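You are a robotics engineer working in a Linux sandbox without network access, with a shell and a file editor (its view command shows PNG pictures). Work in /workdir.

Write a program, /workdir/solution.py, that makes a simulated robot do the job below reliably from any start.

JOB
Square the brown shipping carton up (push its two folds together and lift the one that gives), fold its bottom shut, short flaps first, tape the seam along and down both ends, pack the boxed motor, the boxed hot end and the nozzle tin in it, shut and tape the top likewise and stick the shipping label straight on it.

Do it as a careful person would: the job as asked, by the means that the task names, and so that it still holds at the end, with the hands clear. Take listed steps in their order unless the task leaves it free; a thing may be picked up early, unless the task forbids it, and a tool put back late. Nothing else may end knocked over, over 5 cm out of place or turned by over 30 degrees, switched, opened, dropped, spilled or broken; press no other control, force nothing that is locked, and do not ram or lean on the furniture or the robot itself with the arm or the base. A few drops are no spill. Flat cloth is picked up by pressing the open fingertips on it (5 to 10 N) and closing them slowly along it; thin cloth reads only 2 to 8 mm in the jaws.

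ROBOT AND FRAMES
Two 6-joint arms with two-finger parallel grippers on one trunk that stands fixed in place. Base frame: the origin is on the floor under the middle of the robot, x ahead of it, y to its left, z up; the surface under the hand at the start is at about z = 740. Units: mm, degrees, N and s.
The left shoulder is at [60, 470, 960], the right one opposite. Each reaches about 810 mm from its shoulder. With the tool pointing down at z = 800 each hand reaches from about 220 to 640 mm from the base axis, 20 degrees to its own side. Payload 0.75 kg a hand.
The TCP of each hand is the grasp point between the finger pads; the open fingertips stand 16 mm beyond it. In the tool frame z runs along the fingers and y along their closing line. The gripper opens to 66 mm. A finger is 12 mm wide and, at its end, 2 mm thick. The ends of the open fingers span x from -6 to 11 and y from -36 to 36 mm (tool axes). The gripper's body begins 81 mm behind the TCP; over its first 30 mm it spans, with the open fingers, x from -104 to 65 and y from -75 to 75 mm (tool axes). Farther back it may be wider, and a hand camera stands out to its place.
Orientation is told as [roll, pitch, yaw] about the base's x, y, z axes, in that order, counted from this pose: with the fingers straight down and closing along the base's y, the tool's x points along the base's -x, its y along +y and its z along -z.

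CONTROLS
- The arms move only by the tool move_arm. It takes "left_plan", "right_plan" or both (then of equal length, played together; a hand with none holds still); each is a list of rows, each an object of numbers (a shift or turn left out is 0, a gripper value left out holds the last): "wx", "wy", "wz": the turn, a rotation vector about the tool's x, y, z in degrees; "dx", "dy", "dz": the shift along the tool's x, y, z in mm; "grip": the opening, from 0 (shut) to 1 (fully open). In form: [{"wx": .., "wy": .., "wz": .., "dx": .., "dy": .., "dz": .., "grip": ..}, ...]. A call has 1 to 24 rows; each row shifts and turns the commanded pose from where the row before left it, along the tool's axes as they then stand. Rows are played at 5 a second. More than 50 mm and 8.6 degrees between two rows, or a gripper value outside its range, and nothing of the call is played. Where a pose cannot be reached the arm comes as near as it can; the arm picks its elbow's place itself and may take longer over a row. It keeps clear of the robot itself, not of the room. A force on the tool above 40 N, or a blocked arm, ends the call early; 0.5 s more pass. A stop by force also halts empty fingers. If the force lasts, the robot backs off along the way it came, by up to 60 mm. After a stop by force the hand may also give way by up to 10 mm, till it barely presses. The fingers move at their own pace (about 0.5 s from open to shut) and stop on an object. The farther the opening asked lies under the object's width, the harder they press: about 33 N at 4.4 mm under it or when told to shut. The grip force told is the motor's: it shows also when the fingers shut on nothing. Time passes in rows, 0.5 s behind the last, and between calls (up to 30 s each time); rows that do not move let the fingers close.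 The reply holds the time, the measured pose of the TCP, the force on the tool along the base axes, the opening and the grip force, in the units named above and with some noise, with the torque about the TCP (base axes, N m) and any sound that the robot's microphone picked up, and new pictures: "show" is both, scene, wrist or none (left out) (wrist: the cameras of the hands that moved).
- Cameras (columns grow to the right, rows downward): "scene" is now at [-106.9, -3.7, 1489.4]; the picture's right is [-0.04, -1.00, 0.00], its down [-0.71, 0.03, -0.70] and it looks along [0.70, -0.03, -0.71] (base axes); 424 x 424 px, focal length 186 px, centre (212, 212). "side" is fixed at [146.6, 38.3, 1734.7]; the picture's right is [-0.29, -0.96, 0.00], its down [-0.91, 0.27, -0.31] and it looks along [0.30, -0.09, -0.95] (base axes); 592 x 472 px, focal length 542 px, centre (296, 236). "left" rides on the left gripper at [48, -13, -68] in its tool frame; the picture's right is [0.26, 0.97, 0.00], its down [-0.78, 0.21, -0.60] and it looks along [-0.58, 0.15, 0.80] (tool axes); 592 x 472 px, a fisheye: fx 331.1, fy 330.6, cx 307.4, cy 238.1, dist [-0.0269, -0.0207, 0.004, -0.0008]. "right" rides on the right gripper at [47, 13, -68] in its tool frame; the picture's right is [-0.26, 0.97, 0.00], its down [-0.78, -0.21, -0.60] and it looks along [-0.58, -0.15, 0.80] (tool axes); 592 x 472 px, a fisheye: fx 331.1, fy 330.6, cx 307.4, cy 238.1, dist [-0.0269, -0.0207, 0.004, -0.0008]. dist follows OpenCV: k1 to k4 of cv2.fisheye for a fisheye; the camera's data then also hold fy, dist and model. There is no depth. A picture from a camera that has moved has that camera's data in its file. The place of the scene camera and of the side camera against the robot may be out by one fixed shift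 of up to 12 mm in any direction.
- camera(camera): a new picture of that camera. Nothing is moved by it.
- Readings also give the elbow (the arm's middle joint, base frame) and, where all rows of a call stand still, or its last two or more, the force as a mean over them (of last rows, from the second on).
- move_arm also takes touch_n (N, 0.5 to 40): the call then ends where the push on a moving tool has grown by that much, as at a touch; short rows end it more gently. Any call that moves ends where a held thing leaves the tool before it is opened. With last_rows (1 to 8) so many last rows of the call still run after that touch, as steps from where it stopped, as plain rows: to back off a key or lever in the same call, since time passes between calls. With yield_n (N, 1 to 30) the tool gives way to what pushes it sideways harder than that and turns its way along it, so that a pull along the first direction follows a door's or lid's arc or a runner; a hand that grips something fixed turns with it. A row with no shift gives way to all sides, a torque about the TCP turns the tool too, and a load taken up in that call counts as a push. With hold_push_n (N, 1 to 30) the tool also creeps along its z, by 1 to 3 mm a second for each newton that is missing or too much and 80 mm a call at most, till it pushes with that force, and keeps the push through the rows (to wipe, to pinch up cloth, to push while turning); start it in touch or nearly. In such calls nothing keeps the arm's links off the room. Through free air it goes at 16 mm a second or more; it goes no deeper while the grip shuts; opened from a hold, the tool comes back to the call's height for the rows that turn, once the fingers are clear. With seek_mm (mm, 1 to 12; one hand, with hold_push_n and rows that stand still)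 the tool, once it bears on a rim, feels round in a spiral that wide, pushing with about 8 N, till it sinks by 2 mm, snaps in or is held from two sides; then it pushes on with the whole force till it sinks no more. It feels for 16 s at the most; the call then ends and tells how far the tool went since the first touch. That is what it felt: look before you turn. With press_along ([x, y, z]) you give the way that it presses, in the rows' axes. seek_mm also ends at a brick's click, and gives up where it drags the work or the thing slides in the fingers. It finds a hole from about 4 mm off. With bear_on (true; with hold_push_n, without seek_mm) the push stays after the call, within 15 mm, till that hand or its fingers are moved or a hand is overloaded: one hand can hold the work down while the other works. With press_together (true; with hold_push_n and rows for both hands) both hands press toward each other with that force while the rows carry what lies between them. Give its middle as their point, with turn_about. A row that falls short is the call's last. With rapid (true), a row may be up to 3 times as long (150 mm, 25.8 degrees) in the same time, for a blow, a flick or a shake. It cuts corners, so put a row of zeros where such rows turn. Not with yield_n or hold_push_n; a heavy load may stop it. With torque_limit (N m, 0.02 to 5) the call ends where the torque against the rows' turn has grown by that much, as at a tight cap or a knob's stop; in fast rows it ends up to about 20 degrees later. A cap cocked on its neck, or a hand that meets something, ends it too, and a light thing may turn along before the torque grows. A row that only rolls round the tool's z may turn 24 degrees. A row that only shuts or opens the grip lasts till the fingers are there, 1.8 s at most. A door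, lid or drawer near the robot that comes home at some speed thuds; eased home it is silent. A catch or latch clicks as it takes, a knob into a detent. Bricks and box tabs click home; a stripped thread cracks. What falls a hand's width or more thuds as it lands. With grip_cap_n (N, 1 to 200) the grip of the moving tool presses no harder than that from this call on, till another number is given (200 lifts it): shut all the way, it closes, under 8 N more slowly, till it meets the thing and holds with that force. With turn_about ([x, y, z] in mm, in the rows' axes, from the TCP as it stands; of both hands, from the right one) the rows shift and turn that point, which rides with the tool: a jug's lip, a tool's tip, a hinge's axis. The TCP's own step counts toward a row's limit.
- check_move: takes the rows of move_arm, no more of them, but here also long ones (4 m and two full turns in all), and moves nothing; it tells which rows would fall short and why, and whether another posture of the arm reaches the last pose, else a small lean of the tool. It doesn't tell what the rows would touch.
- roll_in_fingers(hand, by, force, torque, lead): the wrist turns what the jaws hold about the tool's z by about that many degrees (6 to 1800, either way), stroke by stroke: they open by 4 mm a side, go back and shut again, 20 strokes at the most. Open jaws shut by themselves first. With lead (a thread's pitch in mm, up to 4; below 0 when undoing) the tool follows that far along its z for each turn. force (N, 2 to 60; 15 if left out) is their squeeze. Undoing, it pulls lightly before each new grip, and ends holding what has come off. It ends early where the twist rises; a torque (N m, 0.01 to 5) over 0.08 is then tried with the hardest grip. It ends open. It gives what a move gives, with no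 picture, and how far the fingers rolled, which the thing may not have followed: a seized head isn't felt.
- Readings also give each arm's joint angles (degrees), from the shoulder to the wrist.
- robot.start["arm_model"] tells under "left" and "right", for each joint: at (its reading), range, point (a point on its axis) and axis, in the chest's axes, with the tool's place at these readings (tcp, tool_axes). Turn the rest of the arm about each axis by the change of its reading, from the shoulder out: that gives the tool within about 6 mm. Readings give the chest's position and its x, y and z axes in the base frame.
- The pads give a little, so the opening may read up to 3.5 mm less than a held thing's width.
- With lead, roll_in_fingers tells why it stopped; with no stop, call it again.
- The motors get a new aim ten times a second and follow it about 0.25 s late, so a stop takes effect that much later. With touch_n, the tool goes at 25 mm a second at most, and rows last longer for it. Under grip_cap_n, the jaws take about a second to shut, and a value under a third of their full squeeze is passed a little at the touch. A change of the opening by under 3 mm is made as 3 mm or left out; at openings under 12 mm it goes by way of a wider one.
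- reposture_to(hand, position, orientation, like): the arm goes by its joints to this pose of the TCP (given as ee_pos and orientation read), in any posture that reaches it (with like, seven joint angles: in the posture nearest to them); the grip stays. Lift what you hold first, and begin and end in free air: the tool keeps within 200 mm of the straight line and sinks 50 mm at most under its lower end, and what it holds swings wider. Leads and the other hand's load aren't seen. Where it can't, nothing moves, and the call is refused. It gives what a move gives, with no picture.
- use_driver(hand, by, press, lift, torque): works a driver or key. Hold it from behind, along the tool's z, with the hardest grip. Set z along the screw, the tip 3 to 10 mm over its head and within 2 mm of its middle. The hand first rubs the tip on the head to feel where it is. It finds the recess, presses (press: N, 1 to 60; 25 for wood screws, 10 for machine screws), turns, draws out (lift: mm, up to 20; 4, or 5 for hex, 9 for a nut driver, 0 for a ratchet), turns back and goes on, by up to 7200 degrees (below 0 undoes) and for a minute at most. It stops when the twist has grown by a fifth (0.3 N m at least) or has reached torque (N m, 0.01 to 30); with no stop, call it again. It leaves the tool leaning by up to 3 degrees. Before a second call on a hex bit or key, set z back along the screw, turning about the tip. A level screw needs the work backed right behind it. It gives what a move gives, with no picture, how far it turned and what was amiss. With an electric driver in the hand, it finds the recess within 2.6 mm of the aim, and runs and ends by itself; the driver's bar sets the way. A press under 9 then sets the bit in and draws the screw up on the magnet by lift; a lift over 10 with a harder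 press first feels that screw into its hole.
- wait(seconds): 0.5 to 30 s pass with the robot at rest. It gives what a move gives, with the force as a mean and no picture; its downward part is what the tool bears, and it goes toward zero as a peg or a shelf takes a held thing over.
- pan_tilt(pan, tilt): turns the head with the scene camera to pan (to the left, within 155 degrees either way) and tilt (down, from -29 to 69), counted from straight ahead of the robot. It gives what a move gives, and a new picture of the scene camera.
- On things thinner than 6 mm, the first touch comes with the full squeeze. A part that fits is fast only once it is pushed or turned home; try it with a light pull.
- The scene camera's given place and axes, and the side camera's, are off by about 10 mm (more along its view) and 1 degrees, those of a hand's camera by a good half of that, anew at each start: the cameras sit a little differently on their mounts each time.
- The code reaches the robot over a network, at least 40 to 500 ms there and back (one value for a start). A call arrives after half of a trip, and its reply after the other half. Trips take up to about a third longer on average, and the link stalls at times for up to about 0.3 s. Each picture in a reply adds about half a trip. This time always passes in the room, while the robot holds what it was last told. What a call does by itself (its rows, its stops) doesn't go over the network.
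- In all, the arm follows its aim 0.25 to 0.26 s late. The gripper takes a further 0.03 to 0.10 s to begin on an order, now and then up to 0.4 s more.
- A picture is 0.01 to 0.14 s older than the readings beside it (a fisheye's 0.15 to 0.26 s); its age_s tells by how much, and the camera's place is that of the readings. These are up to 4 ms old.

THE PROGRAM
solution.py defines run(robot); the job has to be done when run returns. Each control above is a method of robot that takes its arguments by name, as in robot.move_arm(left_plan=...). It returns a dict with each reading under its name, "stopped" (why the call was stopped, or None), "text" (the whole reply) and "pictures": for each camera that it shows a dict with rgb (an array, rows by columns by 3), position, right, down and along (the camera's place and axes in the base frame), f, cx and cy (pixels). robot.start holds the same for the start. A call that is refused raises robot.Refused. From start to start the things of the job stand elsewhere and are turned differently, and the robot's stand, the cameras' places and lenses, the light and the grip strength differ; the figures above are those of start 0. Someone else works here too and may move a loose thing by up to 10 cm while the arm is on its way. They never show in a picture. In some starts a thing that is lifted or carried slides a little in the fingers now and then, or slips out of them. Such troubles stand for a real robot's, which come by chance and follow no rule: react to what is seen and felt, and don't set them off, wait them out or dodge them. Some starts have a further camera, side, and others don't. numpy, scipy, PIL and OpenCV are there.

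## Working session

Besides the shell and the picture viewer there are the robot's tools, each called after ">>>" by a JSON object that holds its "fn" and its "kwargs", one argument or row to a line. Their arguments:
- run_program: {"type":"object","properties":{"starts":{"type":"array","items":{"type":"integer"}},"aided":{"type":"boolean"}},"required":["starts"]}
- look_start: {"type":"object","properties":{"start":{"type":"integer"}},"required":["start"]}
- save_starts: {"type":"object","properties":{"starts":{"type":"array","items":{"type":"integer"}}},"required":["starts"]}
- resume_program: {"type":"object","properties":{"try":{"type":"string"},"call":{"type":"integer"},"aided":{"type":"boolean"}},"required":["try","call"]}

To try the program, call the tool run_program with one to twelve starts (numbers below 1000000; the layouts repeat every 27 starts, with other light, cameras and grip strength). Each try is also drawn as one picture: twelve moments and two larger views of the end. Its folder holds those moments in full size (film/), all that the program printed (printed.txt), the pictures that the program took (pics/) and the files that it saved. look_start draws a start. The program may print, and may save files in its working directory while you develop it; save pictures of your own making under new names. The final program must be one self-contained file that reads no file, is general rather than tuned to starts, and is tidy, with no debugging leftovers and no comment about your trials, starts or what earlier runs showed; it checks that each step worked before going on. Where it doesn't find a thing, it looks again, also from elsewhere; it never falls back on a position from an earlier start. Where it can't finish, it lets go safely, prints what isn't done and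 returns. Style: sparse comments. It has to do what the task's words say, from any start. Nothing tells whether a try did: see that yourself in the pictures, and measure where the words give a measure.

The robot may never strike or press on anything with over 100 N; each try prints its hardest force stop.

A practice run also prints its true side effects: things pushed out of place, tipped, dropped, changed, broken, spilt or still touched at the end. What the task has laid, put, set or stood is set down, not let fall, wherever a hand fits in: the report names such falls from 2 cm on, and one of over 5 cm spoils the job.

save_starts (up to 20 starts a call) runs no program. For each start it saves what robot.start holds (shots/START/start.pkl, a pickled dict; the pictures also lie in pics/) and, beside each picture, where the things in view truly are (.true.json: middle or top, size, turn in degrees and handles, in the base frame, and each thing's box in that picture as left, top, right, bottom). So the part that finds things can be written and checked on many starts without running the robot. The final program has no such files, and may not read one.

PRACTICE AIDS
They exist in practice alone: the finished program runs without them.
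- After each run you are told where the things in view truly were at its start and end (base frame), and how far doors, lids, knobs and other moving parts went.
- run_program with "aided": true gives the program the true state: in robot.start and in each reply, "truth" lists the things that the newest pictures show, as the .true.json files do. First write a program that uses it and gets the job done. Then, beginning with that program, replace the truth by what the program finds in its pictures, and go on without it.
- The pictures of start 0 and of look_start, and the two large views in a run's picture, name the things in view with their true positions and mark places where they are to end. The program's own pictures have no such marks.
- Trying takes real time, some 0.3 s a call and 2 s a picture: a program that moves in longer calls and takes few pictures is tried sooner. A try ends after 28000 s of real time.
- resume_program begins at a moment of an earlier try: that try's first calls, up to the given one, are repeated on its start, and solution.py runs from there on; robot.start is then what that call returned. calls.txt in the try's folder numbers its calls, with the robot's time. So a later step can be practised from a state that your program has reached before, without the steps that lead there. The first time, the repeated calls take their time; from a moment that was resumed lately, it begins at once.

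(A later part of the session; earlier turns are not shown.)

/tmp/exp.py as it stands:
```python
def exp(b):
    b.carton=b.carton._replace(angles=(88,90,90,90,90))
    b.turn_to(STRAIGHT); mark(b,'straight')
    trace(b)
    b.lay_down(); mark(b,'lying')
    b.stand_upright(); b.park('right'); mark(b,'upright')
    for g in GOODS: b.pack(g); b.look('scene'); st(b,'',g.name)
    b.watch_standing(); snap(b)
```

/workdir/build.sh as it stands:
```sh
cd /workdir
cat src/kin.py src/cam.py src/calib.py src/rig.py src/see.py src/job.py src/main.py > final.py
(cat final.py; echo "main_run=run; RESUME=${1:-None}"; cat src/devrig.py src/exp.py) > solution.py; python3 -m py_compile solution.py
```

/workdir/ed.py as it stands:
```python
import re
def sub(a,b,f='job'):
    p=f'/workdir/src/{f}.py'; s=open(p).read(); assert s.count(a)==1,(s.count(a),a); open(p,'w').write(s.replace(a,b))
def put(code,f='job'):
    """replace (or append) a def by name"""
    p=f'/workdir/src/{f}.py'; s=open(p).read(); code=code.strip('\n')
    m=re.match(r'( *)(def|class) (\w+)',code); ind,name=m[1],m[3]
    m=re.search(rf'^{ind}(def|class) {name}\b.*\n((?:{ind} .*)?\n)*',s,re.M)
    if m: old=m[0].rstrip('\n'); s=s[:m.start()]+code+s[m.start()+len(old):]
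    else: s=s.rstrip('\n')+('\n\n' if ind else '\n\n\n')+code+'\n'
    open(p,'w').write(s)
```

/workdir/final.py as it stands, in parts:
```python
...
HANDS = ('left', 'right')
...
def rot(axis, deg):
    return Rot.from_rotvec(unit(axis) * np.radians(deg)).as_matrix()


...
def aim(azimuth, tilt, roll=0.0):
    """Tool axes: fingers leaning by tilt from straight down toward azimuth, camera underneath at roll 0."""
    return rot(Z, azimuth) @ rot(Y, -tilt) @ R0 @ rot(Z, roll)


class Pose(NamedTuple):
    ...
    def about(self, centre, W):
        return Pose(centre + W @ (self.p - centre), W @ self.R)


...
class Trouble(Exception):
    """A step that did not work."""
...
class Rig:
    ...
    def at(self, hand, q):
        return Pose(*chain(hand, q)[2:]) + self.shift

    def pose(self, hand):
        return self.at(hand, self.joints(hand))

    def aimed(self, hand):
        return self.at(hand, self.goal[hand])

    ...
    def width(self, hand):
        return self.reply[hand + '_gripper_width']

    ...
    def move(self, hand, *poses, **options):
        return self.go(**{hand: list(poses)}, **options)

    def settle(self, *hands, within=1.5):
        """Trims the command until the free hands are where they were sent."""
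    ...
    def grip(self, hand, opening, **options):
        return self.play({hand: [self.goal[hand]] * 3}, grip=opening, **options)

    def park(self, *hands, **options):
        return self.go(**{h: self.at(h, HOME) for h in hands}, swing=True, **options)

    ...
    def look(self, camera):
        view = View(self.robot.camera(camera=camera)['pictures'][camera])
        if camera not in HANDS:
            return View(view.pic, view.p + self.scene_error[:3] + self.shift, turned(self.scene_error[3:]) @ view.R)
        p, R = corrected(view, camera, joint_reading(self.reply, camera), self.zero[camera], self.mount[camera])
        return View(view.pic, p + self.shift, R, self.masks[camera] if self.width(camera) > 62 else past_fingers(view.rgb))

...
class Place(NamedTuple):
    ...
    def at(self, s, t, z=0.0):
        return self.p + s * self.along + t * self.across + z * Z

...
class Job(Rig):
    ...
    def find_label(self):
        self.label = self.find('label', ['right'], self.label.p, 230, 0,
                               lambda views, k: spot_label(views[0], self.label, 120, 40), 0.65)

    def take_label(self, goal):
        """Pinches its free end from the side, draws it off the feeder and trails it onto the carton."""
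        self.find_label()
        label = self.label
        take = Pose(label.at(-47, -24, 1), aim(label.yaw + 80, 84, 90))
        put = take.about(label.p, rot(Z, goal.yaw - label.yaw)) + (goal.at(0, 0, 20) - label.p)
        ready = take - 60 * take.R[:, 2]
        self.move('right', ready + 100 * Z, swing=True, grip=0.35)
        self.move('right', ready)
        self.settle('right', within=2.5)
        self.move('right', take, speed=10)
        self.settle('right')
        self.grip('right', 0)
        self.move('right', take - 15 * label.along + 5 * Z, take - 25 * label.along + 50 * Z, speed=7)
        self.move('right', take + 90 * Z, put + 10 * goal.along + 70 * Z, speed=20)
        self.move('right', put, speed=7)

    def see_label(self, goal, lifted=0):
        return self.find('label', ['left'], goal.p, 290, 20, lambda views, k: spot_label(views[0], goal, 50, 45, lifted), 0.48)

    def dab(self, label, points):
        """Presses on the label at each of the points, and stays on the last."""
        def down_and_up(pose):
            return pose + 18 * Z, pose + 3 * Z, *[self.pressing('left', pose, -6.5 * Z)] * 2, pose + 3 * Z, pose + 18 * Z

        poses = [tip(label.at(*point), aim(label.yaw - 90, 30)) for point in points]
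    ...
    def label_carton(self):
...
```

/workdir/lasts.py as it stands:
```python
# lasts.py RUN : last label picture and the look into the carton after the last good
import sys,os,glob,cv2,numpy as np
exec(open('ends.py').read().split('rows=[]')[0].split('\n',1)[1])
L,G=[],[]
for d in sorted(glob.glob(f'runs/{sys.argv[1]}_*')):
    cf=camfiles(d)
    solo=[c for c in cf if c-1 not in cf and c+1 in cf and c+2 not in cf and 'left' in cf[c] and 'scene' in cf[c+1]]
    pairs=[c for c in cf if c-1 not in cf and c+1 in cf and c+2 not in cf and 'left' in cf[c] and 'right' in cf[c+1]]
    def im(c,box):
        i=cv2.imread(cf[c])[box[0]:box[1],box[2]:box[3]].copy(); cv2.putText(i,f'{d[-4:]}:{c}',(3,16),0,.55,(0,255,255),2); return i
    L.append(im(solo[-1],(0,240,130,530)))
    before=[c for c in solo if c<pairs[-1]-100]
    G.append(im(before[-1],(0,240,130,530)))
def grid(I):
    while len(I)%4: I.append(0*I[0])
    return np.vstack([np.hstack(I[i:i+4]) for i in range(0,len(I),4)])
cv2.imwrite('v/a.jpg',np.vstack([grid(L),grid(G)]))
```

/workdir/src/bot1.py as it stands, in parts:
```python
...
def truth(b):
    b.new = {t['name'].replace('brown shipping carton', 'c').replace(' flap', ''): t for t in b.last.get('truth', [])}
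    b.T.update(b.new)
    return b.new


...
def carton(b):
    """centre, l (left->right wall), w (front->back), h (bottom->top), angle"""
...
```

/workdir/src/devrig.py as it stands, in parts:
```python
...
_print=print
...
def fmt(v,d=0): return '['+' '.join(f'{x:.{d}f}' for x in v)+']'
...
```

View /workdir/v/a.jpg

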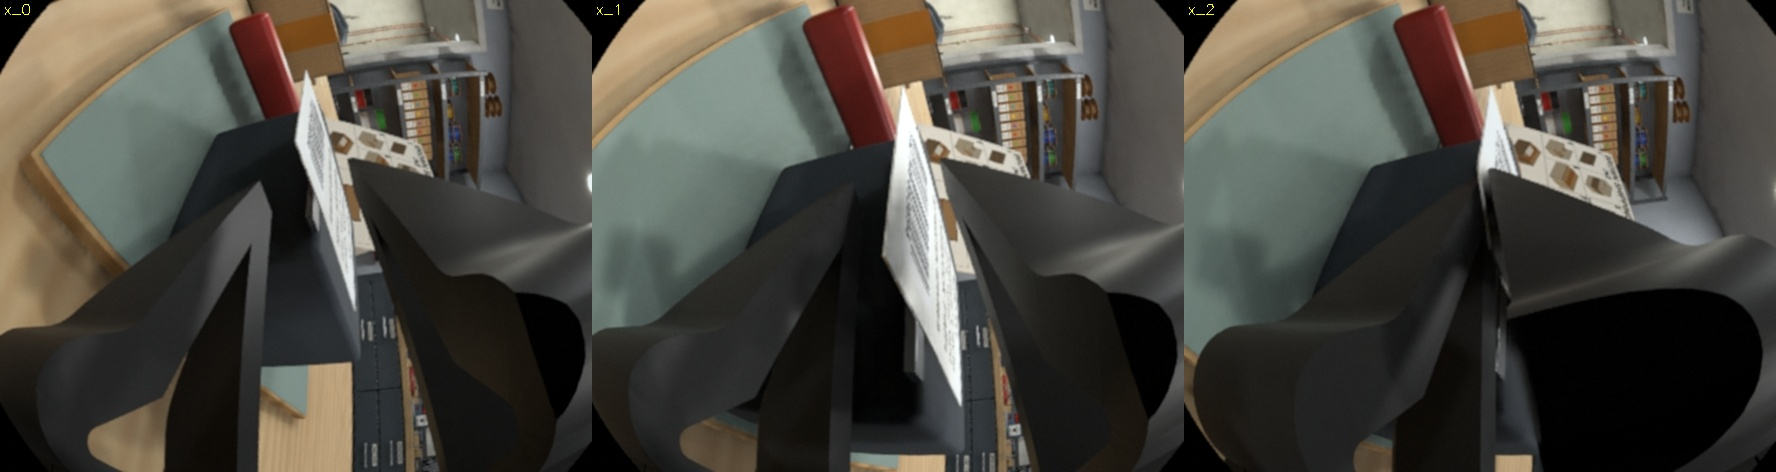

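>>> {"fn": "resume_program", "kwargs": {
  "try": "112_start2002",
  "call": 544,
  "aided": true
}}

```text
start 2002: the program ran to its end; ended at 1446 s after 12 calls; force stops 0; side effects: ct label is still touched; picture: runs/115_start2002/film.png
truly, at the start (base frame, mm): brown shipping carton middle [429.0, 107.0, 742.0], turned -66.0 degrees; boxed motor middle [574.0, 352.0, 775.0], turned -88.0 degrees; brown shipping carton inside top [388.0, 89.0, 818.0], turned -66.0 degrees; boxed hot end middle [482.0, 356.0, 769.0], turned -97.0 degrees; nozzle tin middle [392.0, 356.0, 766.0], turned -93.0 degrees; shipping label middle [417.0, -442.0, 829.0], turned -90.0 degrees; brown shipping carton back bottom flap middle [408.0, -66.0, 751.0], turned to 0.0 degrees (shut 90.0, open 0.0); brown shipping carton front bottom flap middle [348.0, 71.0, 742.0], turned to 0.0 degrees (shut 90.0, open 0.0); brown shipping carton back wall middle [489.0, -31.0, 751.0], turned to 178.0 degrees (shut 90.0, open 0.0); brown shipping carton left bottom flap middle [337.0, 105.0, 748.0], turned to 0.0 degrees (shut 90.0, open 0.0); brown shipping carton left wall middle [415.0, 139.0, 748.0], turned to 2.0 degrees (shut 90.0, open 0.0); brown shipping carton back top flap middle [571.0, 5.0, 751.0], turned to 0.0 degrees (shut 90.0, open 0.0); order board middle [484.0, 356.0, 747.0], turned -93.0 degrees; brown shipping carton front top flap middle [511.0, 142.0, 742.0], turned to 0.0 degrees (shut 90.0, open 0.0); red tape gun middle [480.0, -293.0, 783.0], turned 2.0 degrees; brown shipping carton left top flap middle [493.0, 173.0, 748.0], turned to 0.0 degrees (shut 90.0, open 0.0)
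truly, at the end (base frame, mm): brown shipping carton middle [467.0, 23.0, 792.0], turned -86.0 degrees; shipping label middle [419.0, -446.0, 905.0], turned -96.0 degrees; label feeder middle [406.0, -453.0, 791.0], turned -100.0 degrees; packing tool board middle [482.0, -374.0, 747.0], turned -90.0 degrees; red tape gun middle [483.0, -280.0, 783.0], turned 2.0 degrees; brown shipping carton left top flap middle [387.0, 88.0, 839.0], turned to 90.0 degrees (shut 90.0, open 0.0); brown shipping carton back top flap middle [352.0, 9.0, 843.0], turned to 90.2 degrees (shut 90.0, open 0.0); brown shipping carton left wall middle [383.0, 126.0, 792.0], turned to 87.4 degrees (shut 90.0, open 0.0); brown shipping carton front top flap middle [429.0, 20.0, 843.0], turned to 90.3 degrees (shut 90.0, open 0.0); brown shipping carton back wall middle [314.0, 7.0, 792.0], turned to 92.6 degrees (shut 90.0, open 0.0); brown shipping carton right top flap middle [393.0, -59.0, 839.0], turned to 90.0 degrees (shut 90.0, open 0.0); brown shipping carton right wall middle [397.0, -97.0, 792.0], turned to 87.4 degrees (shut 90.0, open 0.0); brown shipping carton back bottom flap middle [352.0, 9.0, 742.0], turned to 90.0 degrees (shut 90.0, open 0.0); order board middle [484.0, 356.0, 747.0], turned -93.0 degrees
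truly, parts that move: brown shipping carton back bottom flap turns from 90 (shut) to 0 (open) degrees: 0 at the start, 0 to 90 on the way, 90 at the end; brown shipping carton front bottom flap turns from 90 (shut) to 0 (open) degrees: 0 at the start, 0 to 0 on the way, 0 at the end; brown shipping carton back wall turns from 90 (shut) to 0 (open) degrees: 178 at the start, 92.6 to 178 on the way, 92.6 at the end; brown shipping carton left bottom flap turns from 90 (shut) to 0 (open) degrees: 0 at the start, 0 to 0 on the way, 0 at the end; brown shipping carton left wall turns from 90 (shut) to 0 (open) degrees: 2 at the start, 2 to 87.4 on the way, 87.4 at the end; brown shipping carton back top flap turns from 90 (shut) to 0 (open) degrees: 0 at the start, 0 to 90.2 on the way, 90.2 at the end; brown shipping carton front top flap turns from 90 (shut) to 0 (open) degrees: 0 at the start, 0 to 90.3 on the way, 90.3 at the end; brown shipping carton left top flap turns from 90 (shut) to 0 (open) degrees: 0 at the start, 0 to 90 on the way, 90 at the end
Place(p=array([ 422.3, -442.7,  829. ]), yaw=np.float64(-0.7999999999999996), angles=(), match=np.float32(0.96073294))
0 right [362 -525 838] w 23.0 F [-4 4 4] shipp [417 -442 829] y-90.0 t0 [76.0, 114.0, 0.0] | label [443 -442 791] y-90.0 t0 [120.0, 118.0, 75.0]
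1 right [378 -466 829] w 23.0 F [-2 1 -6] shipp [417 -442 829] y-90.0 t0  | label [443 -442 791] y-90.0 t0 
2 right [379 -466 830] w 2.9 F [-2 2 -5] shipp [417 -442 829] y-90.0 t0  | label [443 -442 791] y-90.0 t0 
3 right [366 -464 830] w 2.6 F [15 -1 -19] shipp [408 -445 829] y-97.0 t0  | label [434 -448 791] y-97.0 t0 
4 right [351 -466 880] w 0.3 F [4 -3 -6] shipp [391 -446 863] y-96.0 t19  | label [406 -453 791] y-100.0 t0 
5 right [379 -466 920] w 0.3 F [-1 0 -6] shipp [419 -446 904] y-96.0 t19  | label [406 -453 791] y-100.0 t0 
cpu 0
```

```bash
cd /workdir && cat > /tmp/e.py <<'E'
from ed import *
put('''
    def take_label(self, goal):
        """Pinches its free end from the side, draws it off the feeder and trails it onto the carton."""
        self.find_label()
        label = self.label
        take = Pose(label.at(-49, -24, 1), aim(label.yaw + 80, 84, 90))
        ready = take - 60 * take.R[:, 2]
        self.move('right', ready + 100 * Z, swing=True, grip=0.35)
        self.move('right', ready)
        self.settle('right', within=2.5)
        for _ in range(3):
            self.move('right', take, speed=10)
            self.settle('right')
            self.grip('right', 0)
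            if self.width('right') < 1.4:
                break
            self.grip('right', 0.35)  # the feeder's lip is in the jaws too
            take -= 5 * label.along
        else:
            raise Trouble('the label could not be pinched alone')
        put = take.about(label.p, rot(Z, goal.yaw - label.yaw)) + (goal.at(0, 0, 20) - label.p)
        self.move('right', take - 15 * label.along + 5 * Z, take - 25 * label.along + 50 * Z, speed=7)
        self.move('right', take + 90 * Z, put + 10 * goal.along + 70 * Z, speed=20)
        self.move('right', put, speed=7)
''')
E
./py /tmp/e.py; cp src/exp_base.py src/exp.py; cat >> src/exp.py <<'E'
OFF=6
def exp(b):
    b.move('right', b.aimed('right')+100*Z)
    fl=Job.find_label; gr=Job.grip
    def f(s): fl(s); s.label=s.label._replace(p=s.label.at(OFF,0))
    def g(s,h,o,**k):
        gr(s,h,o,**k); w=s.width(h); s.look('right'); T=truth(s)
        _print('grip',o,fmt(s.pose('right').p),'w',w,' | '.join(f"{n[:5]} {fmt(T[n]['centre'])} y{T[n].get('yaw')} t{T[n].get('tilt')}" for n in ('shipping label','label feeder') if n in T))
    Job.find_label=f; Job.grip=g
    b.label_carton(); b.park(*HANDS)
E
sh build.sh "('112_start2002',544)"
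```

```text
(no output)
```

>>> {"fn": "resume_program", "kwargs": {
  "try": "112_start2002",
  "call": 544,
  "aided": true
}}

```text
start 2002: the program ran to its end; ended at 1580 s after 59 calls; force stops 0; side effects: none; picture: runs/116_start2002/film.png
truly, at the start (base frame, mm): brown shipping carton middle [429.0, 107.0, 742.0], turned -66.0 degrees; boxed motor middle [574.0, 352.0, 775.0], turned -88.0 degrees; brown shipping carton inside top [388.0, 89.0, 818.0], turned -66.0 degrees; boxed hot end middle [482.0, 356.0, 769.0], turned -97.0 degrees; nozzle tin middle [392.0, 356.0, 766.0], turned -93.0 degrees; shipping label middle [417.0, -442.0, 829.0], turned -90.0 degrees; brown shipping carton back bottom flap middle [408.0, -66.0, 751.0], turned to 0.0 degrees (shut 90.0, open 0.0); brown shipping carton front bottom flap middle [348.0, 71.0, 742.0], turned to 0.0 degrees (shut 90.0, open 0.0); brown shipping carton back wall middle [489.0, -31.0, 751.0], turned to 178.0 degrees (shut 90.0, open 0.0); brown shipping carton left bottom flap middle [337.0, 105.0, 748.0], turned to 0.0 degrees (shut 90.0, open 0.0); brown shipping carton left wall middle [415.0, 139.0, 748.0], turned to 2.0 degrees (shut 90.0, open 0.0); brown shipping carton back top flap middle [571.0, 5.0, 751.0], turned to 0.0 degrees (shut 90.0, open 0.0); order board middle [484.0, 356.0, 747.0], turned -93.0 degrees; brown shipping carton front top flap middle [511.0, 142.0, 742.0], turned to 0.0 degrees (shut 90.0, open 0.0); red tape gun middle [480.0, -293.0, 783.0], turned 2.0 degrees; brown shipping carton left top flap middle [493.0, 173.0, 748.0], turned to 0.0 degrees (shut 90.0, open 0.0)
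truly, at the end (base frame, mm): brown shipping carton middle [466.0, 24.0, 792.0], turned -87.0 degrees; shipping label middle [385.0, -41.0, 845.0], turned -88.0 degrees; label feeder middle [443.0, -442.0, 791.0], turned -90.0 degrees; packing tool board middle [482.0, -374.0, 747.0], turned -90.0 degrees; red tape gun middle [483.0, -280.0, 783.0], turned 2.0 degrees; order board middle [484.0, 356.0, 747.0], turned -93.0 degrees; brown shipping carton left wall middle [383.0, 128.0, 792.0], turned to 87.4 degrees (shut 90.0, open 0.0); brown shipping carton left top flap middle [387.0, 90.0, 839.0], turned to 90.0 degrees (shut 90.0, open 0.0); brown shipping carton right wall middle [395.0, -95.0, 792.0], turned to 87.4 degrees (shut 90.0, open 0.0); brown shipping carton right top flap middle [391.0, -57.0, 839.0], turned to 90.0 degrees (shut 90.0, open 0.0); grey work t-shirt middle [522.0, 633.0, 784.0], its own corners (two of the hem, then the upper outer ends) [[428.0, 625.0, 743.0], [532.0, 651.0, 742.0], [441.0, 504.0, 752.0], [453.0, 692.0, 741.0]], the middle of its top edge [632.0, 601.0, 745.0], 12% lying open
truly, parts that move: brown shipping carton back bottom flap turns from 90 (shut) to 0 (open) degrees: 0 at the start, 0 to 90 on the way, 90 at the end; brown shipping carton front bottom flap turns from 90 (shut) to 0 (open) degrees: 0 at the start, 0 to 0 on the way, 0 at the end; brown shipping carton back wall turns from 90 (shut) to 0 (open) degrees: 178 at the start, 92.6 to 178 on the way, 92.6 at the end; brown shipping carton left bottom flap turns from 90 (shut) to 0 (open) degrees: 0 at the start, 0 to 89.7 on the way, 89.7 at the end; brown shipping carton left wall turns from 90 (shut) to 0 (open) degrees: 2 at the start, 2 to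 87.4 on the way, 87.4 at the end; brown shipping carton back top flap turns from 90 (shut) to 0 (open) degrees: 0 at the start, 0 to 90.2 on the way, 90.2 at the end; brown shipping carton front top flap turns from 90 (shut) to 0 (open) degrees: 0 at the start, 0 to 90.3 on the way, 90.3 at the end; brown shipping carton left top flap turns from 90 (shut) to 0 (open) degrees: 0 at the start, 0 to 90 on the way, 90 at the end
grip 0 [379 -466 830] w 2.9 shipp [417 -442 829] y-90.0 t0 | label [443 -442 791] y-90.0 t0
grip 0.35 [380 -466 830] w 22.9 shipp [417 -442 829] y-90.0 t0 | label [443 -442 791] y-90.0 t0
grip 0 [372 -465 832] w 0.3 shipp [417 -442 832] y-90.0 t1 | label [443 -442 791] y-90.0 t0
cpu 3
```

```bash
cd /workdir && sed -i 's/^OFF=6/OFF=-10/' src/exp.py && sh build.sh "('112_start2002',544)"
```

```text
(no output)
```

>>> {"fn": "resume_program", "kwargs": {
  "try": "112_start2002",
  "call": 544,
  "aided": true
}}

```text
start 2002: the program ran to its end; ended at 1593 s after 69 calls; force stops 0; side effects: none; picture: runs/117_start2002/film.png
truly, at the start (base frame, mm): brown shipping carton middle [429.0, 107.0, 742.0], turned -66.0 degrees; boxed motor middle [574.0, 352.0, 775.0], turned -88.0 degrees; brown shipping carton inside top [388.0, 89.0, 818.0], turned -66.0 degrees; boxed hot end middle [482.0, 356.0, 769.0], turned -97.0 degrees; nozzle tin middle [392.0, 356.0, 766.0], turned -93.0 degrees; shipping label middle [417.0, -442.0, 829.0], turned -90.0 degrees; brown shipping carton back bottom flap middle [408.0, -66.0, 751.0], turned to 0.0 degrees (shut 90.0, open 0.0); brown shipping carton front bottom flap middle [348.0, 71.0, 742.0], turned to 0.0 degrees (shut 90.0, open 0.0); brown shipping carton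 back wall middle [489.0, -31.0, 751.0], turned to 178.0 degrees (shut 90.0, open 0.0); brown shipping carton left bottom flap middle [337.0, 105.0, 748.0], turned to 0.0 degrees (shut 90.0, open 0.0); brown shipping carton left wall middle [415.0, 139.0, 748.0], turned to 2.0 degrees (shut 90.0, open 0.0); brown shipping carton back top flap middle [571.0, 5.0, 751.0], turned to 0.0 degrees (shut 90.0, open 0.0); order board middle [484.0, 356.0, 747.0], turned -93.0 degrees; brown shipping carton front top flap middle [511.0, 142.0, 742.0], turned to 0.0 degrees (shut 90.0, open 0.0); red tape gun middle [480.0, -293.0, 783.0], turned 2.0 degrees; brown shipping carton left top flap middle [493.0, 173.0, 748.0], turned to 0.0 degrees (shut 90.0, open 0.0)
truly, at the end (base frame, mm): brown shipping carton middle [464.0, 26.0, 792.0], turned -87.0 degrees; shipping label middle [386.0, -34.0, 845.0], turned -91.0 degrees; label feeder middle [443.0, -442.0, 791.0], turned -90.0 degrees; packing tool board middle [482.0, -374.0, 747.0], turned -90.0 degrees; red tape gun middle [483.0, -280.0, 783.0], turned 2.0 degrees; order board middle [484.0, 356.0, 747.0], turned -93.0 degrees; brown shipping carton left wall middle [381.0, 130.0, 792.0], turned to 87.4 degrees (shut 90.0, open 0.0); brown shipping carton left top flap middle [385.0, 92.0, 839.0], turned to 89.9 degrees (shut 90.0, open 0.0); brown shipping carton right wall middle [394.0, -94.0, 792.0], turned to 87.4 degrees (shut 90.0, open 0.0); grey work t-shirt middle [522.0, 633.0, 784.0], its own corners (two of the hem, then the upper outer ends) [[428.0, 625.0, 743.0], [532.0, 651.0, 742.0], [441.0, 504.0, 752.0], [453.0, 692.0, 741.0]], the middle of its top edge [632.0, 601.0, 745.0], 12% lying open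; brown shipping carton right top flap middle [391.0, -56.0, 839.0], turned to 89.9 degrees (shut 90.0, open 0.0)
truly, parts that move: brown shipping carton back bottom flap turns from 90 (shut) to 0 (open) degrees: 0 at the start, 0 to 90 on the way, 90 at the end; brown shipping carton front bottom flap turns from 90 (shut) to 0 (open) degrees: 0 at the start, 0 to 0 on the way, 0 at the end; brown shipping carton back wall turns from 90 (shut) to 0 (open) degrees: 178 at the start, 92.6 to 178 on the way, 92.6 at the end; brown shipping carton left bottom flap turns from 90 (shut) to 0 (open) degrees: 0 at the start, 0 to 89.7 on the way, 89.7 at the end; brown shipping carton left wall turns from 90 (shut) to 0 (open) degrees: 2 at the start, 2 to 87.4 on the way, 87.4 at the end; brown shipping carton back top flap turns from 90 (shut) to 0 (open) degrees: 0 at the start, 0 to 90.2 on the way, 90.2 at the end; brown shipping carton front top flap turns from 90 (shut) to 0 (open) degrees: 0 at the start, 0 to 90.3 on the way, 90.2 at the end; brown shipping carton left top flap turns from 90 (shut) to 0 (open) degrees: 0 at the start, 0 to 90 on the way, 89.9 at the end
grip 0 [362 -465 832] w 0.5 shipp [417 -442 831] y-90.0 t1 | label [443 -442 791] y-90.0 t0
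cpu 4
```

```bash
cd /workdir && sed -i 's/label.at(-49, -24, 1)/label.at(-48, -24, 1)/' src/job.py && cp src/exp_base.py src/exp.py && sh build.sh && ./py dry.py 2>&1 | tail -4; cp final.py solution.py && cp final.py final_118.py && python3 -m py_compile solution.py && diff final_112.py solution.py
```

```text
TROUBLE 143 the label could not be pinched alone ['label_carton:1376']
Not done: stick the label on (the label could not be pinched alone).
cpu 5
dry ok
1318,1319c1318
<         take = Pose(label.at(-47, -24, 1), aim(label.yaw + 80, 84, 90))
<         put = take.about(label.p, rot(Z, goal.yaw - label.yaw)) + (goal.at(0, 0, 20) - label.p)
---
>         take = Pose(label.at(-48, -24, 1), aim(label.yaw + 80, 84, 90))
1324,1326c1323,1333
<         self.move('right', take, speed=10)
<         self.settle('right')
<         self.grip('right', 0)
---
>         for _ in range(3):
>             self.move('right', take, speed=10)
>             self.settle('right')
>             self.grip('right', 0)
>             if self.width('right') < 1.4:
>                 break
>             self.grip('right', 0.35)  # the feeder's lip is in the jaws too
>             take -= 5 * label.along
>         else:
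>             raise Trouble('the label could not be pinched alone')
>         put = take.about(label.p, rot(Z, goal.yaw - label.yaw)) + (goal.at(0, 0, 20) - label.p)
```

```bash
cd /workdir && grep -n "width" dry.py | cut -c1-220
```

```text
(no output)
```

>>> {"fn": "run_program", "kwargs": {
  "starts": [3023,3024,3025,3026,3027,3028,3029,3030,3031,3032,3033,3034]
}}

```text
start 3023: the program ran to its end; ended at 1453 s after 703 calls; force stops 0; side effects: none; picture: runs/118_start3023/film.png
truly, at the start (base frame, mm): brown shipping carton middle [429.0, 75.0, 742.0], turned -94.0 degrees; boxed motor middle [566.0, 317.0, 775.0], turned -107.0 degrees; brown shipping carton inside top [384.0, 78.0, 818.0], turned -94.0 degrees; boxed hot end middle [481.0, 351.0, 769.0], turned -116.0 degrees; nozzle tin middle [395.0, 380.0, 766.0], turned -112.0 degrees; shipping label middle [398.0, -430.0, 829.0], turned -99.0 degrees; brown shipping carton back bottom flap middle [328.0, -68.0, 751.0], turned to 0.0 degrees (shut 90.0, open 0.0); brown shipping carton back wall middle [417.0, -75.0, 751.0], turned to 178.0 degrees (shut 90.0, open 0.0); brown shipping carton front bottom flap middle [340.0, 82.0, 742.0], turned to 0.0 degrees (shut 90.0, open 0.0); brown shipping carton left bottom flap middle [347.0, 116.0, 748.0], turned to 0.0 degrees (shut 90.0, open 0.0); brown shipping carton left wall middle [431.0, 110.0, 748.0], turned to 2.0 degrees (shut 90.0, open 0.0); brown shipping carton back top flap middle [506.0, -82.0, 751.0], turned to 0.0 degrees (shut 90.0, open 0.0); brown shipping carton front top flap middle [517.0, 68.0, 742.0], turned to 0.0 degrees (shut 90.0, open 0.0); order board middle [482.0, 350.0, 747.0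], turned -112.0 degrees; brown shipping carton left top flap middle [516.0, 103.0, 748.0], turned to 0.0 degrees (shut 90.0, open 0.0); red tape gun middle [483.0, -293.0, 783.0], turned -7.0 degrees
truly, at the end (base frame, mm): brown shipping carton middle [468.0, 11.0, 792.0], turned -89.0 degrees; boxed motor middle [350.0, 4.0, 766.0], turned -86.0 degrees; brown shipping carton inside top [392.0, 9.0, 748.0], turned -89.0 degrees; boxed hot end middle [432.0, 3.0, 762.0], turned -89.0 degrees; nozzle tin middle [391.0, 74.0, 759.0], turned -120.0 degrees; shipping label middle [390.0, -50.0, 845.0], turned -89.0 degrees; label feeder middle [423.0, -434.0, 791.0], turned -99.0 degrees; packing tool board middle [473.0, -373.0, 747.0], turned -99.0 degrees; order board middle [482.0, 350.0, 747.0], turned -112.0 degrees; red tape gun middle [480.0, -279.0, 783.0], turned -7.0 degrees; brown shipping carton left wall middle [389.0, 117.0, 792.0], turned to 87.5 degrees (shut 90.0, open 0.0); brown shipping carton left top flap middle [392.0, 79.0, 839.0], turned to 90.0 degrees (shut 90.0, open 0.0); brown shipping carton right wall middle [394.0, -106.0, 792.0], turned to 87.5 degrees (shut 90.0, open 0.0); brown shipping carton right top flap middle [392.0, -68.0, 839.0], turned to 90.0 degrees (shut 90.0, open 0.0); grey work t-shirt middle [522.0, 632.0, 784.0], its own corners (two of the hem, then the upper outer ends) [[428.0, 624.0, 743.0], [532.0, 651.0, 742.0], [441.0, 504.0, 752.0], [453.0, 692.0, 741.0]], the middle of its top edge [632.0, 600.0, 745.0], 12% lying open; brown shipping carton back top flap middle [353.0, 1.0, 843.0], turned to 90.2 degrees (shut 90.0, open 0.0)
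truly, parts that move: brown shipping carton back bottom flap turns from 90 (shut) to 0 (open) degrees: 0 at the start, -23.6 to 90.4 on the way, 90 at the end; brown shipping carton back wall turns from 90 (shut) to 0 (open) degrees: 178 at the start, 45 to 178 on the way, 92.5 at the end; brown shipping carton front bottom flap turns from 90 (shut) to 0 (open) degrees: 0 at the start, -2.2 to 90.4 on the way, 90 at the end; brown shipping carton left bottom flap turns from 90 (shut) to 0 (open) degrees: 0 at the start, -0.4 to 155.2 on the way, 89.7 at the end; brown shipping carton left wall turns from 90 (shut) to 0 (open) degrees: 2 at the start, 2 to 135 on the way, 87.5 at the end; brown shipping carton back top flap turns from 90 (shut) to 0 (open) degrees: 0 at the start, -58 to 90.4 on the way, 90.2 at the end; brown shipping carton front top flap turns from 90 (shut) to 0 (open) degrees: 0 at the start, -63.9 to 90.4 on the way, 90.3 at the end; brown shipping carton left top flap turns from 90 (shut) to 0 (open) degrees: 0 at the start, -1.3 to 152.2 on the way, 90 at the end
The carton is packed, taped and labelled.

start 3024: the program ran to its end; ended at 1298 s after 603 calls; force stops 0; side effects: none; picture: runs/118_start3024/film.png
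truly, at the start (base frame, mm): brown shipping carton middle [442.0, 99.0, 742.0], turned -83.0 degrees; boxed motor middle [524.0, 314.0, 775.0], turned -95.0 degrees; brown shipping carton inside top [398.0, 93.0, 818.0], turned -83.0 degrees; boxed hot end middle [433.0, 330.0, 769.0], turned -104.0 degrees; nozzle tin middle [344.0, 342.0, 766.0], turned -100.0 degrees; shipping label middle [395.0, -428.0, 829.0], turned -93.0 degrees; order board middle [435.0, 330.0, 747.0], turned -100.0 degrees; brown shipping carton back bottom flap middle [373.0, -61.0, 751.0], turned to 0.0 degrees (shut 90.0, open 0.0); brown shipping carton front bottom flap middle [354.0, 88.0, 742.0], turned to 0.0 degrees (shut 90.0, open 0.0); brown shipping carton back wall middle [461.0, -50.0, 751.0], turned to 178.0 degrees (shut 90.0, open 0.0); brown shipping carton left bottom flap middle [354.0, 123.0, 748.0], turned to 0.0 degrees (shut 90.0, open 0.0); brown shipping carton left wall middle [438.0, 134.0, 748.0], turned to 2.0 degrees (shut 90.0, open 0.0); brown shipping carton left top flap middle [522.0, 145.0, 748.0], turned to 0.0 degrees (shut 90.0, open 0.0); brown shipping carton back top flap middle [550.0, -38.0, 751.0], turned to 0.0 degrees (shut 90.0, open 0.0); grey work t-shirt middle [522.0, 632.0, 784.0], its own corners (two of the hem, then the upper outer ends) [[428.0, 624.0, 743.0], [532.0, 651.0, 742.0], [441.0, 504.0, 752.0], [453.0, 692.0, 741.0]], the middle of its top edge [632.0, 600.0, 745.0], 12% lying open; brown shipping carton front top flap middle [531.0, 110.0, 742.0], turned to 0.0 degrees (shut 90.0, open 0.0)
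truly, at the end (base frame, mm): brown shipping carton middle [474.0, 14.0, 792.0], turned -89.0 degrees; boxed motor middle [357.0, 9.0, 766.0], turned -89.0 degrees; brown shipping carton inside top [397.0, 14.0, 748.0], turned -89.0 degrees; boxed hot end middle [438.0, 4.0, 762.0], turned -89.0 degrees; nozzle tin middle [395.0, 86.0, 759.0], turned -97.0 degrees; shipping label middle [397.0, -43.0, 845.0], turned -91.0 degrees; label feeder middle [421.0, -430.0, 791.0], turned -93.0 degrees; order board middle [435.0, 330.0, 747.0], turned -100.0 degrees; packing tool board middle [464.0, -364.0, 747.0], turned -93.0 degrees; red tape gun middle [461.0, -269.0, 783.0], turned -1.0 degrees; brown shipping carton left wall middle [396.0, 122.0, 792.0], turned to 87.4 degrees (shut 90.0, open 0.0); brown shipping carton left top flap middle [398.0, 84.0, 839.0], turned to 89.9 degrees (shut 90.0, open 0.0); grey work t-shirt middle [522.0, 632.0, 784.0], its own corners (two of the hem, then the upper outer ends) [[428.0, 624.0, 743.0], [532.0, 651.0, 742.0], [441.0, 504.0, 752.0], [453.0, 692.0, 741.0]], the middle of its top edge [632.0, 600.0, 745.0], 12% lying open; brown shipping carton right wall middle [398.0, -101.0, 792.0], turned to 87.4 degrees (shut 90.0, open 0.0); brown shipping carton right top flap middle [397.0, -63.0, 839.0], turned to 89.9 degrees (shut 90.0, open 0.0); brown shipping carton back top flap middle [359.0, 7.0, 843.0], turned to 90.2 degrees (shut 90.0, open 0.0)
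truly, parts that move: brown shipping carton back bottom flap turns from 90 (shut) to 0 (open) degrees: 0 at the start, -24 to 90.4 on the way, 90 at the end; brown shipping carton front bottom flap turns from 90 (shut) to 0 (open) degrees: 0 at the start, -2.2 to 90.3 on the way, 90 at the end; brown shipping carton back wall turns from 90 (shut) to 0 (open) degrees: 178 at the start, 45 to 178 on the way, 92.6 at the end; brown shipping carton left bottom flap turns from 90 (shut) to 0 (open) degrees: 0 at the start, -0.4 to 156.5 on the way, 89.7 at the end; brown shipping carton left wall turns from 90 (shut) to 0 (open) degrees: 2 at the start, 2 to 135 on the way, 87.4 at the end; brown shipping carton left top flap turns from 90 (shut) to 0 (open) degrees: 0 at the start, -1.4 to 152.3 on the way, 89.9 at the end; brown shipping carton back top flap turns from 90 (shut) to 0 (open) degrees: 0 at the start, -55.7 to 90.3 on the way, 90.2 at the end; brown shipping carton front top flap turns from 90 (shut) to 0 (open) degrees: 0 at the start, -60.3 to 90.4 on the way, 90.3 at the end
The carton is packed, taped and labelled.

start 3025: the program ran to its end; ended at 1534 s after 624 calls; force stops 0; side effects: none; picture: runs/118_start3025/film.png
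truly, at the start (base frame, mm): brown shipping carton middle [413.0, 72.0, 742.0], turned -96.0 degrees; boxed motor middle [514.0, 315.0, 775.0], turned -84.0 degrees; brown shipping carton inside top [369.0, 76.0, 818.0], turned -96.0 degrees; boxed hot end middle [422.0, 313.0, 769.0], turned -93.0 degrees; nozzle tin middle [332.0, 306.0, 766.0], turned -89.0 degrees; shipping label middle [439.0, -452.0, 829.0], turned -79.0 degrees; brown shipping carton back bottom flap middle [309.0, -68.0, 751.0], turned to 0.0 degrees (shut 90.0, open 0.0); brown shipping carton back wall middle [398.0, -78.0, 751.0], turned to 178.0 degrees (shut 90.0, open 0.0); brown shipping carton back top flap middle [486.0, -87.0, 751.0], turned to 0.0 degrees (shut 90.0, open 0.0); brown shipping carton front bottom flap middle [325.0, 81.0, 742.0], turned to 0.0 degrees (shut 90.0, open 0.0); brown shipping carton left bottom flap middle [332.0, 115.0, 748.0], turned to 0.0 degrees (shut 90.0, open 0.0); brown shipping carton left wall middle [417.0, 106.0, 748.0], turned to 2.0 degrees (shut 90.0, open 0.0); brown shipping carton front top flap middle [502.0, 62.0, 742.0], turned to 0.0 degrees (shut 90.0, open 0.0); brown shipping carton left top flap middle [501.0, 98.0, 748.0], turned to 0.0 degrees (shut 90.0, open 0.0); red tape gun middle [471.0, -294.0, 783.0], turned 13.0 degrees; order board middle [424.0, 313.0, 747.0], turned -89.0 degrees
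truly, at the end (base frame, mm): brown shipping carton middle [470.0, 20.0, 792.0], turned -88.0 degrees; boxed motor middle [349.0, 12.0, 766.0], turned -86.0 degrees; brown shipping carton inside top [393.0, 17.0, 748.0], turned -88.0 degrees; boxed hot end middle [432.0, 11.0, 762.0], turned -89.0 degrees; nozzle tin middle [389.0, 80.0, 759.0], turned -96.0 degrees; shipping label middle [391.0, -41.0, 845.0], turned -90.0 degrees; label feeder middle [465.0, -447.0, 791.0], turned -79.0 degrees; order board middle [424.0, 313.0, 747.0], turned -89.0 degrees; red tape gun middle [474.0, -275.0, 783.0], turned 13.0 degrees; packing tool board middle [490.0, -373.0, 747.0], turned -79.0 degrees; brown shipping carton left wall middle [389.0, 126.0, 792.0], turned to 87.5 degrees (shut 90.0, open 0.0); brown shipping carton left top flap middle [392.0, 88.0, 839.0], turned to 90.0 degrees (shut 90.0, open 0.0); brown shipping carton right wall middle [396.0, -98.0, 792.0], turned to 87.5 degrees (shut 90.0, open 0.0); grey work t-shirt middle [522.0, 633.0, 784.0], its own corners (two of the hem, then the upper outer ends) [[428.0, 625.0, 743.0], [532.0, 651.0, 742.0], [441.0, 504.0, 752.0], [453.0, 692.0, 741.0]], the middle of its top edge [632.0, 601.0, 745.0], 12% lying open; brown shipping carton right top flap middle [394.0, -60.0, 839.0], turned to 90.0 degrees (shut 90.0, open 0.0)
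truly, parts that move: brown shipping carton back bottom flap turns from 90 (shut) to 0 (open) degrees: 0 at the start, -23.7 to 90.3 on the way, 90 at the end; brown shipping carton back wall turns from 90 (shut) to 0 (open) degrees: 178 at the start, 45 to 178 on the way, 92.5 at the end; brown shipping carton back top flap turns from 90 (shut) to 0 (open) degrees: 0 at the start, -60.1 to 90.3 on the way, 90.2 at the end; brown shipping carton front bottom flap turns from 90 (shut) to 0 (open) degrees: 0 at the start, -2.9 to 90.3 on the way, 90 at the end; brown shipping carton left bottom flap turns from 90 (shut) to 0 (open) degrees: 0 at the start, -0.2 to 155.7 on the way, 89.7 at the end; brown shipping carton left wall turns from 90 (shut) to 0 (open) degrees: 2 at the start, 2 to 135 on the way, 87.5 at the end; brown shipping carton front top flap turns from 90 (shut) to 0 (open) degrees: 0 at the start, -60 to 90.4 on the way, 90.3 at the end; brown shipping carton left top flap turns from 90 (shut) to 0 (open) degrees: 0 at the start, -0.6 to 152.1 on the way, 90 at the end
The carton is packed, taped and labelled.

start 3026: the program ran to its end; ended at 1324 s after 600 calls; force stops 0; side effects: none; picture: runs/118_start3026/film.png
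truly, at the start (base frame, mm): brown shipping carton middle [457.0, 70.0, 742.0], turned -94.0 degrees; boxed motor middle [539.0, 323.0, 775.0], turned -107.0 degrees; brown shipping carton inside top [412.0, 74.0, 818.0], turned -94.0 degrees; boxed hot end middle [454.0, 357.0, 769.0], turned -116.0 degrees; nozzle tin middle [369.0, 387.0, 766.0], turned -112.0 degrees; shipping label middle [385.0, -443.0, 829.0], turned -91.0 degrees; brown shipping carton back bottom flap middle [356.0, -73.0, 751.0], turned to 0.0 degrees (shut 90.0, open 0.0); order board middle [456.0, 356.0, 747.0], turned -112.0 degrees; brown shipping carton back wall middle [445.0, -79.0, 751.0], turned to 178.0 degrees (shut 90.0, open 0.0); brown shipping carton front bottom flap middle [368.0, 77.0, 742.0], turned to 0.0 degrees (shut 90.0, open 0.0); brown shipping carton left bottom flap middle [375.0, 112.0, 748.0], turned to 0.0 degrees (shut 90.0, open 0.0); brown shipping carton left wall middle [459.0, 105.0, 748.0], turned to 2.0 degrees (shut 90.0, open 0.0); brown shipping carton back top flap middle [534.0, -86.0, 751.0], turned to 0.0 degrees (shut 90.0, open 0.0); brown shipping carton front top flap middle [545.0, 63.0, 742.0], turned to 0.0 degrees (shut 90.0, open 0.0); brown shipping carton left top flap middle [544.0, 99.0, 748.0], turned to 0.0 degrees (shut 90.0, open 0.0); red tape gun middle [450.0, -295.0, 783.0], turned 1.0 degrees
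truly, at the end (base frame, mm): brown shipping carton middle [460.0, 15.0, 792.0], turned -89.0 degrees; boxed motor middle [341.0, 12.0, 766.0], turned -88.0 degrees; boxed hot end middle [423.0, 10.0, 762.0], turned -90.0 degrees; nozzle tin middle [384.0, 83.0, 759.0], turned -122.0 degrees; shipping label middle [388.0, -45.0, 845.0], turned -90.0 degrees; label feeder middle [411.0, -444.0, 791.0], turned -91.0 degrees; packing tool board middle [451.0, -376.0, 747.0], turned -91.0 degrees; order board middle [456.0, 356.0, 747.0], turned -112.0 degrees; red tape gun middle [451.0, -278.0, 783.0], turned 1.0 degrees; brown shipping carton left wall middle [382.0, 123.0, 792.0], turned to 87.5 degrees (shut 90.0, open 0.0); brown shipping carton left top flap middle [385.0, 85.0, 839.0], turned to 89.9 degrees (shut 90.0, open 0.0); brown shipping carton right wall middle [385.0, -101.0, 792.0], turned to 87.5 degrees (shut 90.0, open 0.0); brown shipping carton right top flap middle [383.0, -63.0, 839.0], turned to 89.9 degrees (shut 90.0, open 0.0); grey work t-shirt middle [522.0, 632.0, 784.0], its own corners (two of the hem, then the upper outer ends) [[428.0, 624.0, 743.0], [532.0, 651.0, 742.0], [441.0, 504.0, 752.0], [453.0, 692.0, 741.0]], the middle of its top edge [632.0, 600.0, 745.0], 12% lying open
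truly, parts that move: brown shipping carton back bottom flap turns from 90 (shut) to 0 (open) degrees: 0 at the start, -24.7 to 90.3 on the way, 90 at the end; brown shipping carton back wall turns from 90 (shut) to 0 (open) degrees: 178 at the start, 45 to 178 on the way, 92.5 at the end; brown shipping carton front bottom flap turns from 90 (shut) to 0 (open) degrees: 0 at the start, -3.6 to 90.3 on the way, 90 at the end; brown shipping carton left bottom flap turns from 90 (shut) to 0 (open) degrees: 0 at the start, -0.3 to 155.8 on the way, 89.7 at the end; brown shipping carton left wall turns from 90 (shut) to 0 (open) degrees: 2 at the start, 2 to 135 on the way, 87.5 at the end; brown shipping carton back top flap turns from 90 (shut) to 0 (open) degrees: 0 at the start, -57.4 to 90.4 on the way, 90.2 at the end; brown shipping carton front top flap turns from 90 (shut) to 0 (open) degrees: 0 at the start, -61.5 to 90.4 on the way, 90.2 at the end; brown shipping carton left top flap turns from 90 (shut) to 0 (open) degrees: 0 at the start, -0.5 to 152.3 on the way, 89.9 at the end
The carton is packed, taped and labelled.

start 3027: the program ran to its end; ended at 1396 s after 631 calls; force stops 0; side effects: none; picture: runs/118_start3027/film.png
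truly, at the start (base frame, mm): boxed motor middle [528.0, 338.0, 775.0], turned -73.0 degrees; brown shipping carton inside top [400.0, 82.0, 818.0], turned -88.0 degrees; boxed hot end middle [438.0, 319.0, 769.0], turned -82.0 degrees; nozzle tin middle [351.0, 295.0, 766.0], turned -78.0 degrees; shipping label middle [394.0, -401.0, 829.0], turned -104.0 degrees; brown shipping carton back bottom flap middle [362.0, -70.0, 751.0], turned to 0.0 degrees (shut 90.0, open 0.0); brown shipping carton back wall middle [450.0, -66.0, 751.0], turned to 178.0 degrees (shut 90.0, open 0.0); brown shipping carton front bottom flap middle [356.0, 80.0, 742.0], turned to 0.0 degrees (shut 90.0, open 0.0); brown shipping carton left bottom flap middle [358.0, 115.0, 748.0], turned to 0.0 degrees (shut 90.0, open 0.0); brown shipping carton back top flap middle [539.0, -63.0, 751.0], turned to 0.0 degrees (shut 90.0, open 0.0); brown shipping carton left wall middle [443.0, 119.0, 748.0], turned to 2.0 degrees (shut 90.0, open 0.0); order board middle [440.0, 319.0, 747.0], turned -78.0 degrees; brown shipping carton front top flap middle [533.0, 87.0, 742.0], turned to 0.0 degrees (shut 90.0, open 0.0); brown shipping carton left top flap middle [528.0, 122.0, 748.0], turned to 0.0 degrees (shut 90.0, open 0.0); red tape gun middle [491.0, -272.0, 783.0], turned -12.0 degrees; packing tool board middle [474.0, -351.0, 747.0], turned -104.0 degrees
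truly, at the end (base frame, mm): brown shipping carton middle [472.0, 19.0, 792.0], turned -88.0 degrees; boxed motor middle [357.0, 10.0, 764.0], turned -85.0 degrees; boxed hot end middle [436.0, 7.0, 762.0], turned -87.0 degrees; nozzle tin middle [393.0, 79.0, 759.0], turned -85.0 degrees; shipping label middle [397.0, -44.0, 845.0], turned -87.0 degrees; label feeder middle [420.0, -407.0, 791.0], turned -104.0 degrees; order board middle [440.0, 319.0, 747.0], turned -78.0 degrees; packing tool board middle [474.0, -351.0, 747.0], turned -104.0 degrees; red tape gun middle [496.0, -254.0, 783.0], turned -12.0 degrees; brown shipping carton left wall middle [391.0, 125.0, 792.0], turned to 87.7 degrees (shut 90.0, open 0.0); brown shipping carton left top flap middle [394.0, 87.0, 839.0], turned to 89.9 degrees (shut 90.0, open 0.0); brown shipping carton right wall middle [400.0, -98.0, 792.0], turned to 87.7 degrees (shut 90.0, open 0.0); grey work t-shirt middle [522.0, 633.0, 784.0], its own corners (two of the hem, then the upper outer ends) [[428.0, 625.0, 743.0], [532.0, 651.0, 742.0], [441.0, 504.0, 752.0], [453.0, 692.0, 741.0]], the middle of its top edge [632.0, 601.0, 745.0], 12% lying open; brown shipping carton right top flap middle [397.0, -60.0, 839.0], turned to 90.0 degrees (shut 90.0, open 0.0)
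truly, parts that move: brown shipping carton back bottom flap turns from 90 (shut) to 0 (open) degrees: 0 at the start, -24.3 to 90.3 on the way, 90 at the end; brown shipping carton back wall turns from 90 (shut) to 0 (open) degrees: 178 at the start, 45 to 178 on the way, 92.3 at the end; brown shipping carton front bottom flap turns from 90 (shut) to 0 (open) degrees: 0 at the start, -3.5 to 90.3 on the way, 90 at the end; brown shipping carton left bottom flap turns from 90 (shut) to 0 (open) degrees: 0 at the start, -0.2 to 154.7 on the way, 89.7 at the end; brown shipping carton back top flap turns from 90 (shut) to 0 (open) degrees: 0 at the start, -61.6 to 90.3 on the way, 90.2 at the end; brown shipping carton left wall turns from 90 (shut) to 0 (open) degrees: 2 at the start, 2 to 135 on the way, 87.7 at the end; brown shipping carton front top flap turns from 90 (shut) to 0 (open) degrees: 0 at the start, -59.4 to 90.4 on the way, 90.3 at the end; brown shipping carton left top flap turns from 90 (shut) to 0 (open) degrees: 0 at the start, -1.3 to 151.8 on the way, 89.9 at the end
The carton is packed, taped and labelled.

start 3028: the program ran to its end; ended at 1682 s after 648 calls; force stops 0; side effects: none; picture: runs/118_start3028/film.png
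truly, at the start (base frame, mm): brown shipping carton middle [429.0, 107.0, 742.0], turned -66.0 degrees; boxed motor middle [574.0, 352.0, 775.0], turned -88.0 degrees; brown shipping carton inside top [388.0, 89.0, 818.0], turned -66.0 degrees; boxed hot end middle [482.0, 356.0, 769.0], turned -97.0 degrees; nozzle tin middle [392.0, 356.0, 766.0], turned -93.0 degrees; shipping label middle [417.0, -443.0, 829.0], turned -90.0 degrees; brown shipping carton back bottom flap middle [408.0, -66.0, 751.0], turned to 0.0 degrees (shut 90.0, open 0.0); brown shipping carton front bottom flap middle [348.0, 71.0, 742.0], turned to 0.0 degrees (shut 90.0, open 0.0); brown shipping carton left bottom flap middle [337.0, 105.0, 748.0], turned to 0.0 degrees (shut 90.0, open 0.0); brown shipping carton back wall middle [489.0, -31.0, 751.0], turned to 178.0 degrees (shut 90.0, open 0.0); brown shipping carton left wall middle [415.0, 139.0, 748.0], turned to 2.0 degrees (shut 90.0, open 0.0); brown shipping carton back top flap middle [571.0, 5.0, 751.0], turned to 0.0 degrees (shut 90.0, open 0.0); brown shipping carton front top flap middle [511.0, 142.0, 742.0], turned to 0.0 degrees (shut 90.0, open 0.0); brown shipping carton left top flap middle [493.0, 173.0, 748.0], turned to 0.0 degrees (shut 90.0, open 0.0); order board middle [484.0, 356.0, 747.0], turned -93.0 degrees; red tape gun middle [479.0, -293.0, 783.0], turned 2.0 degrees
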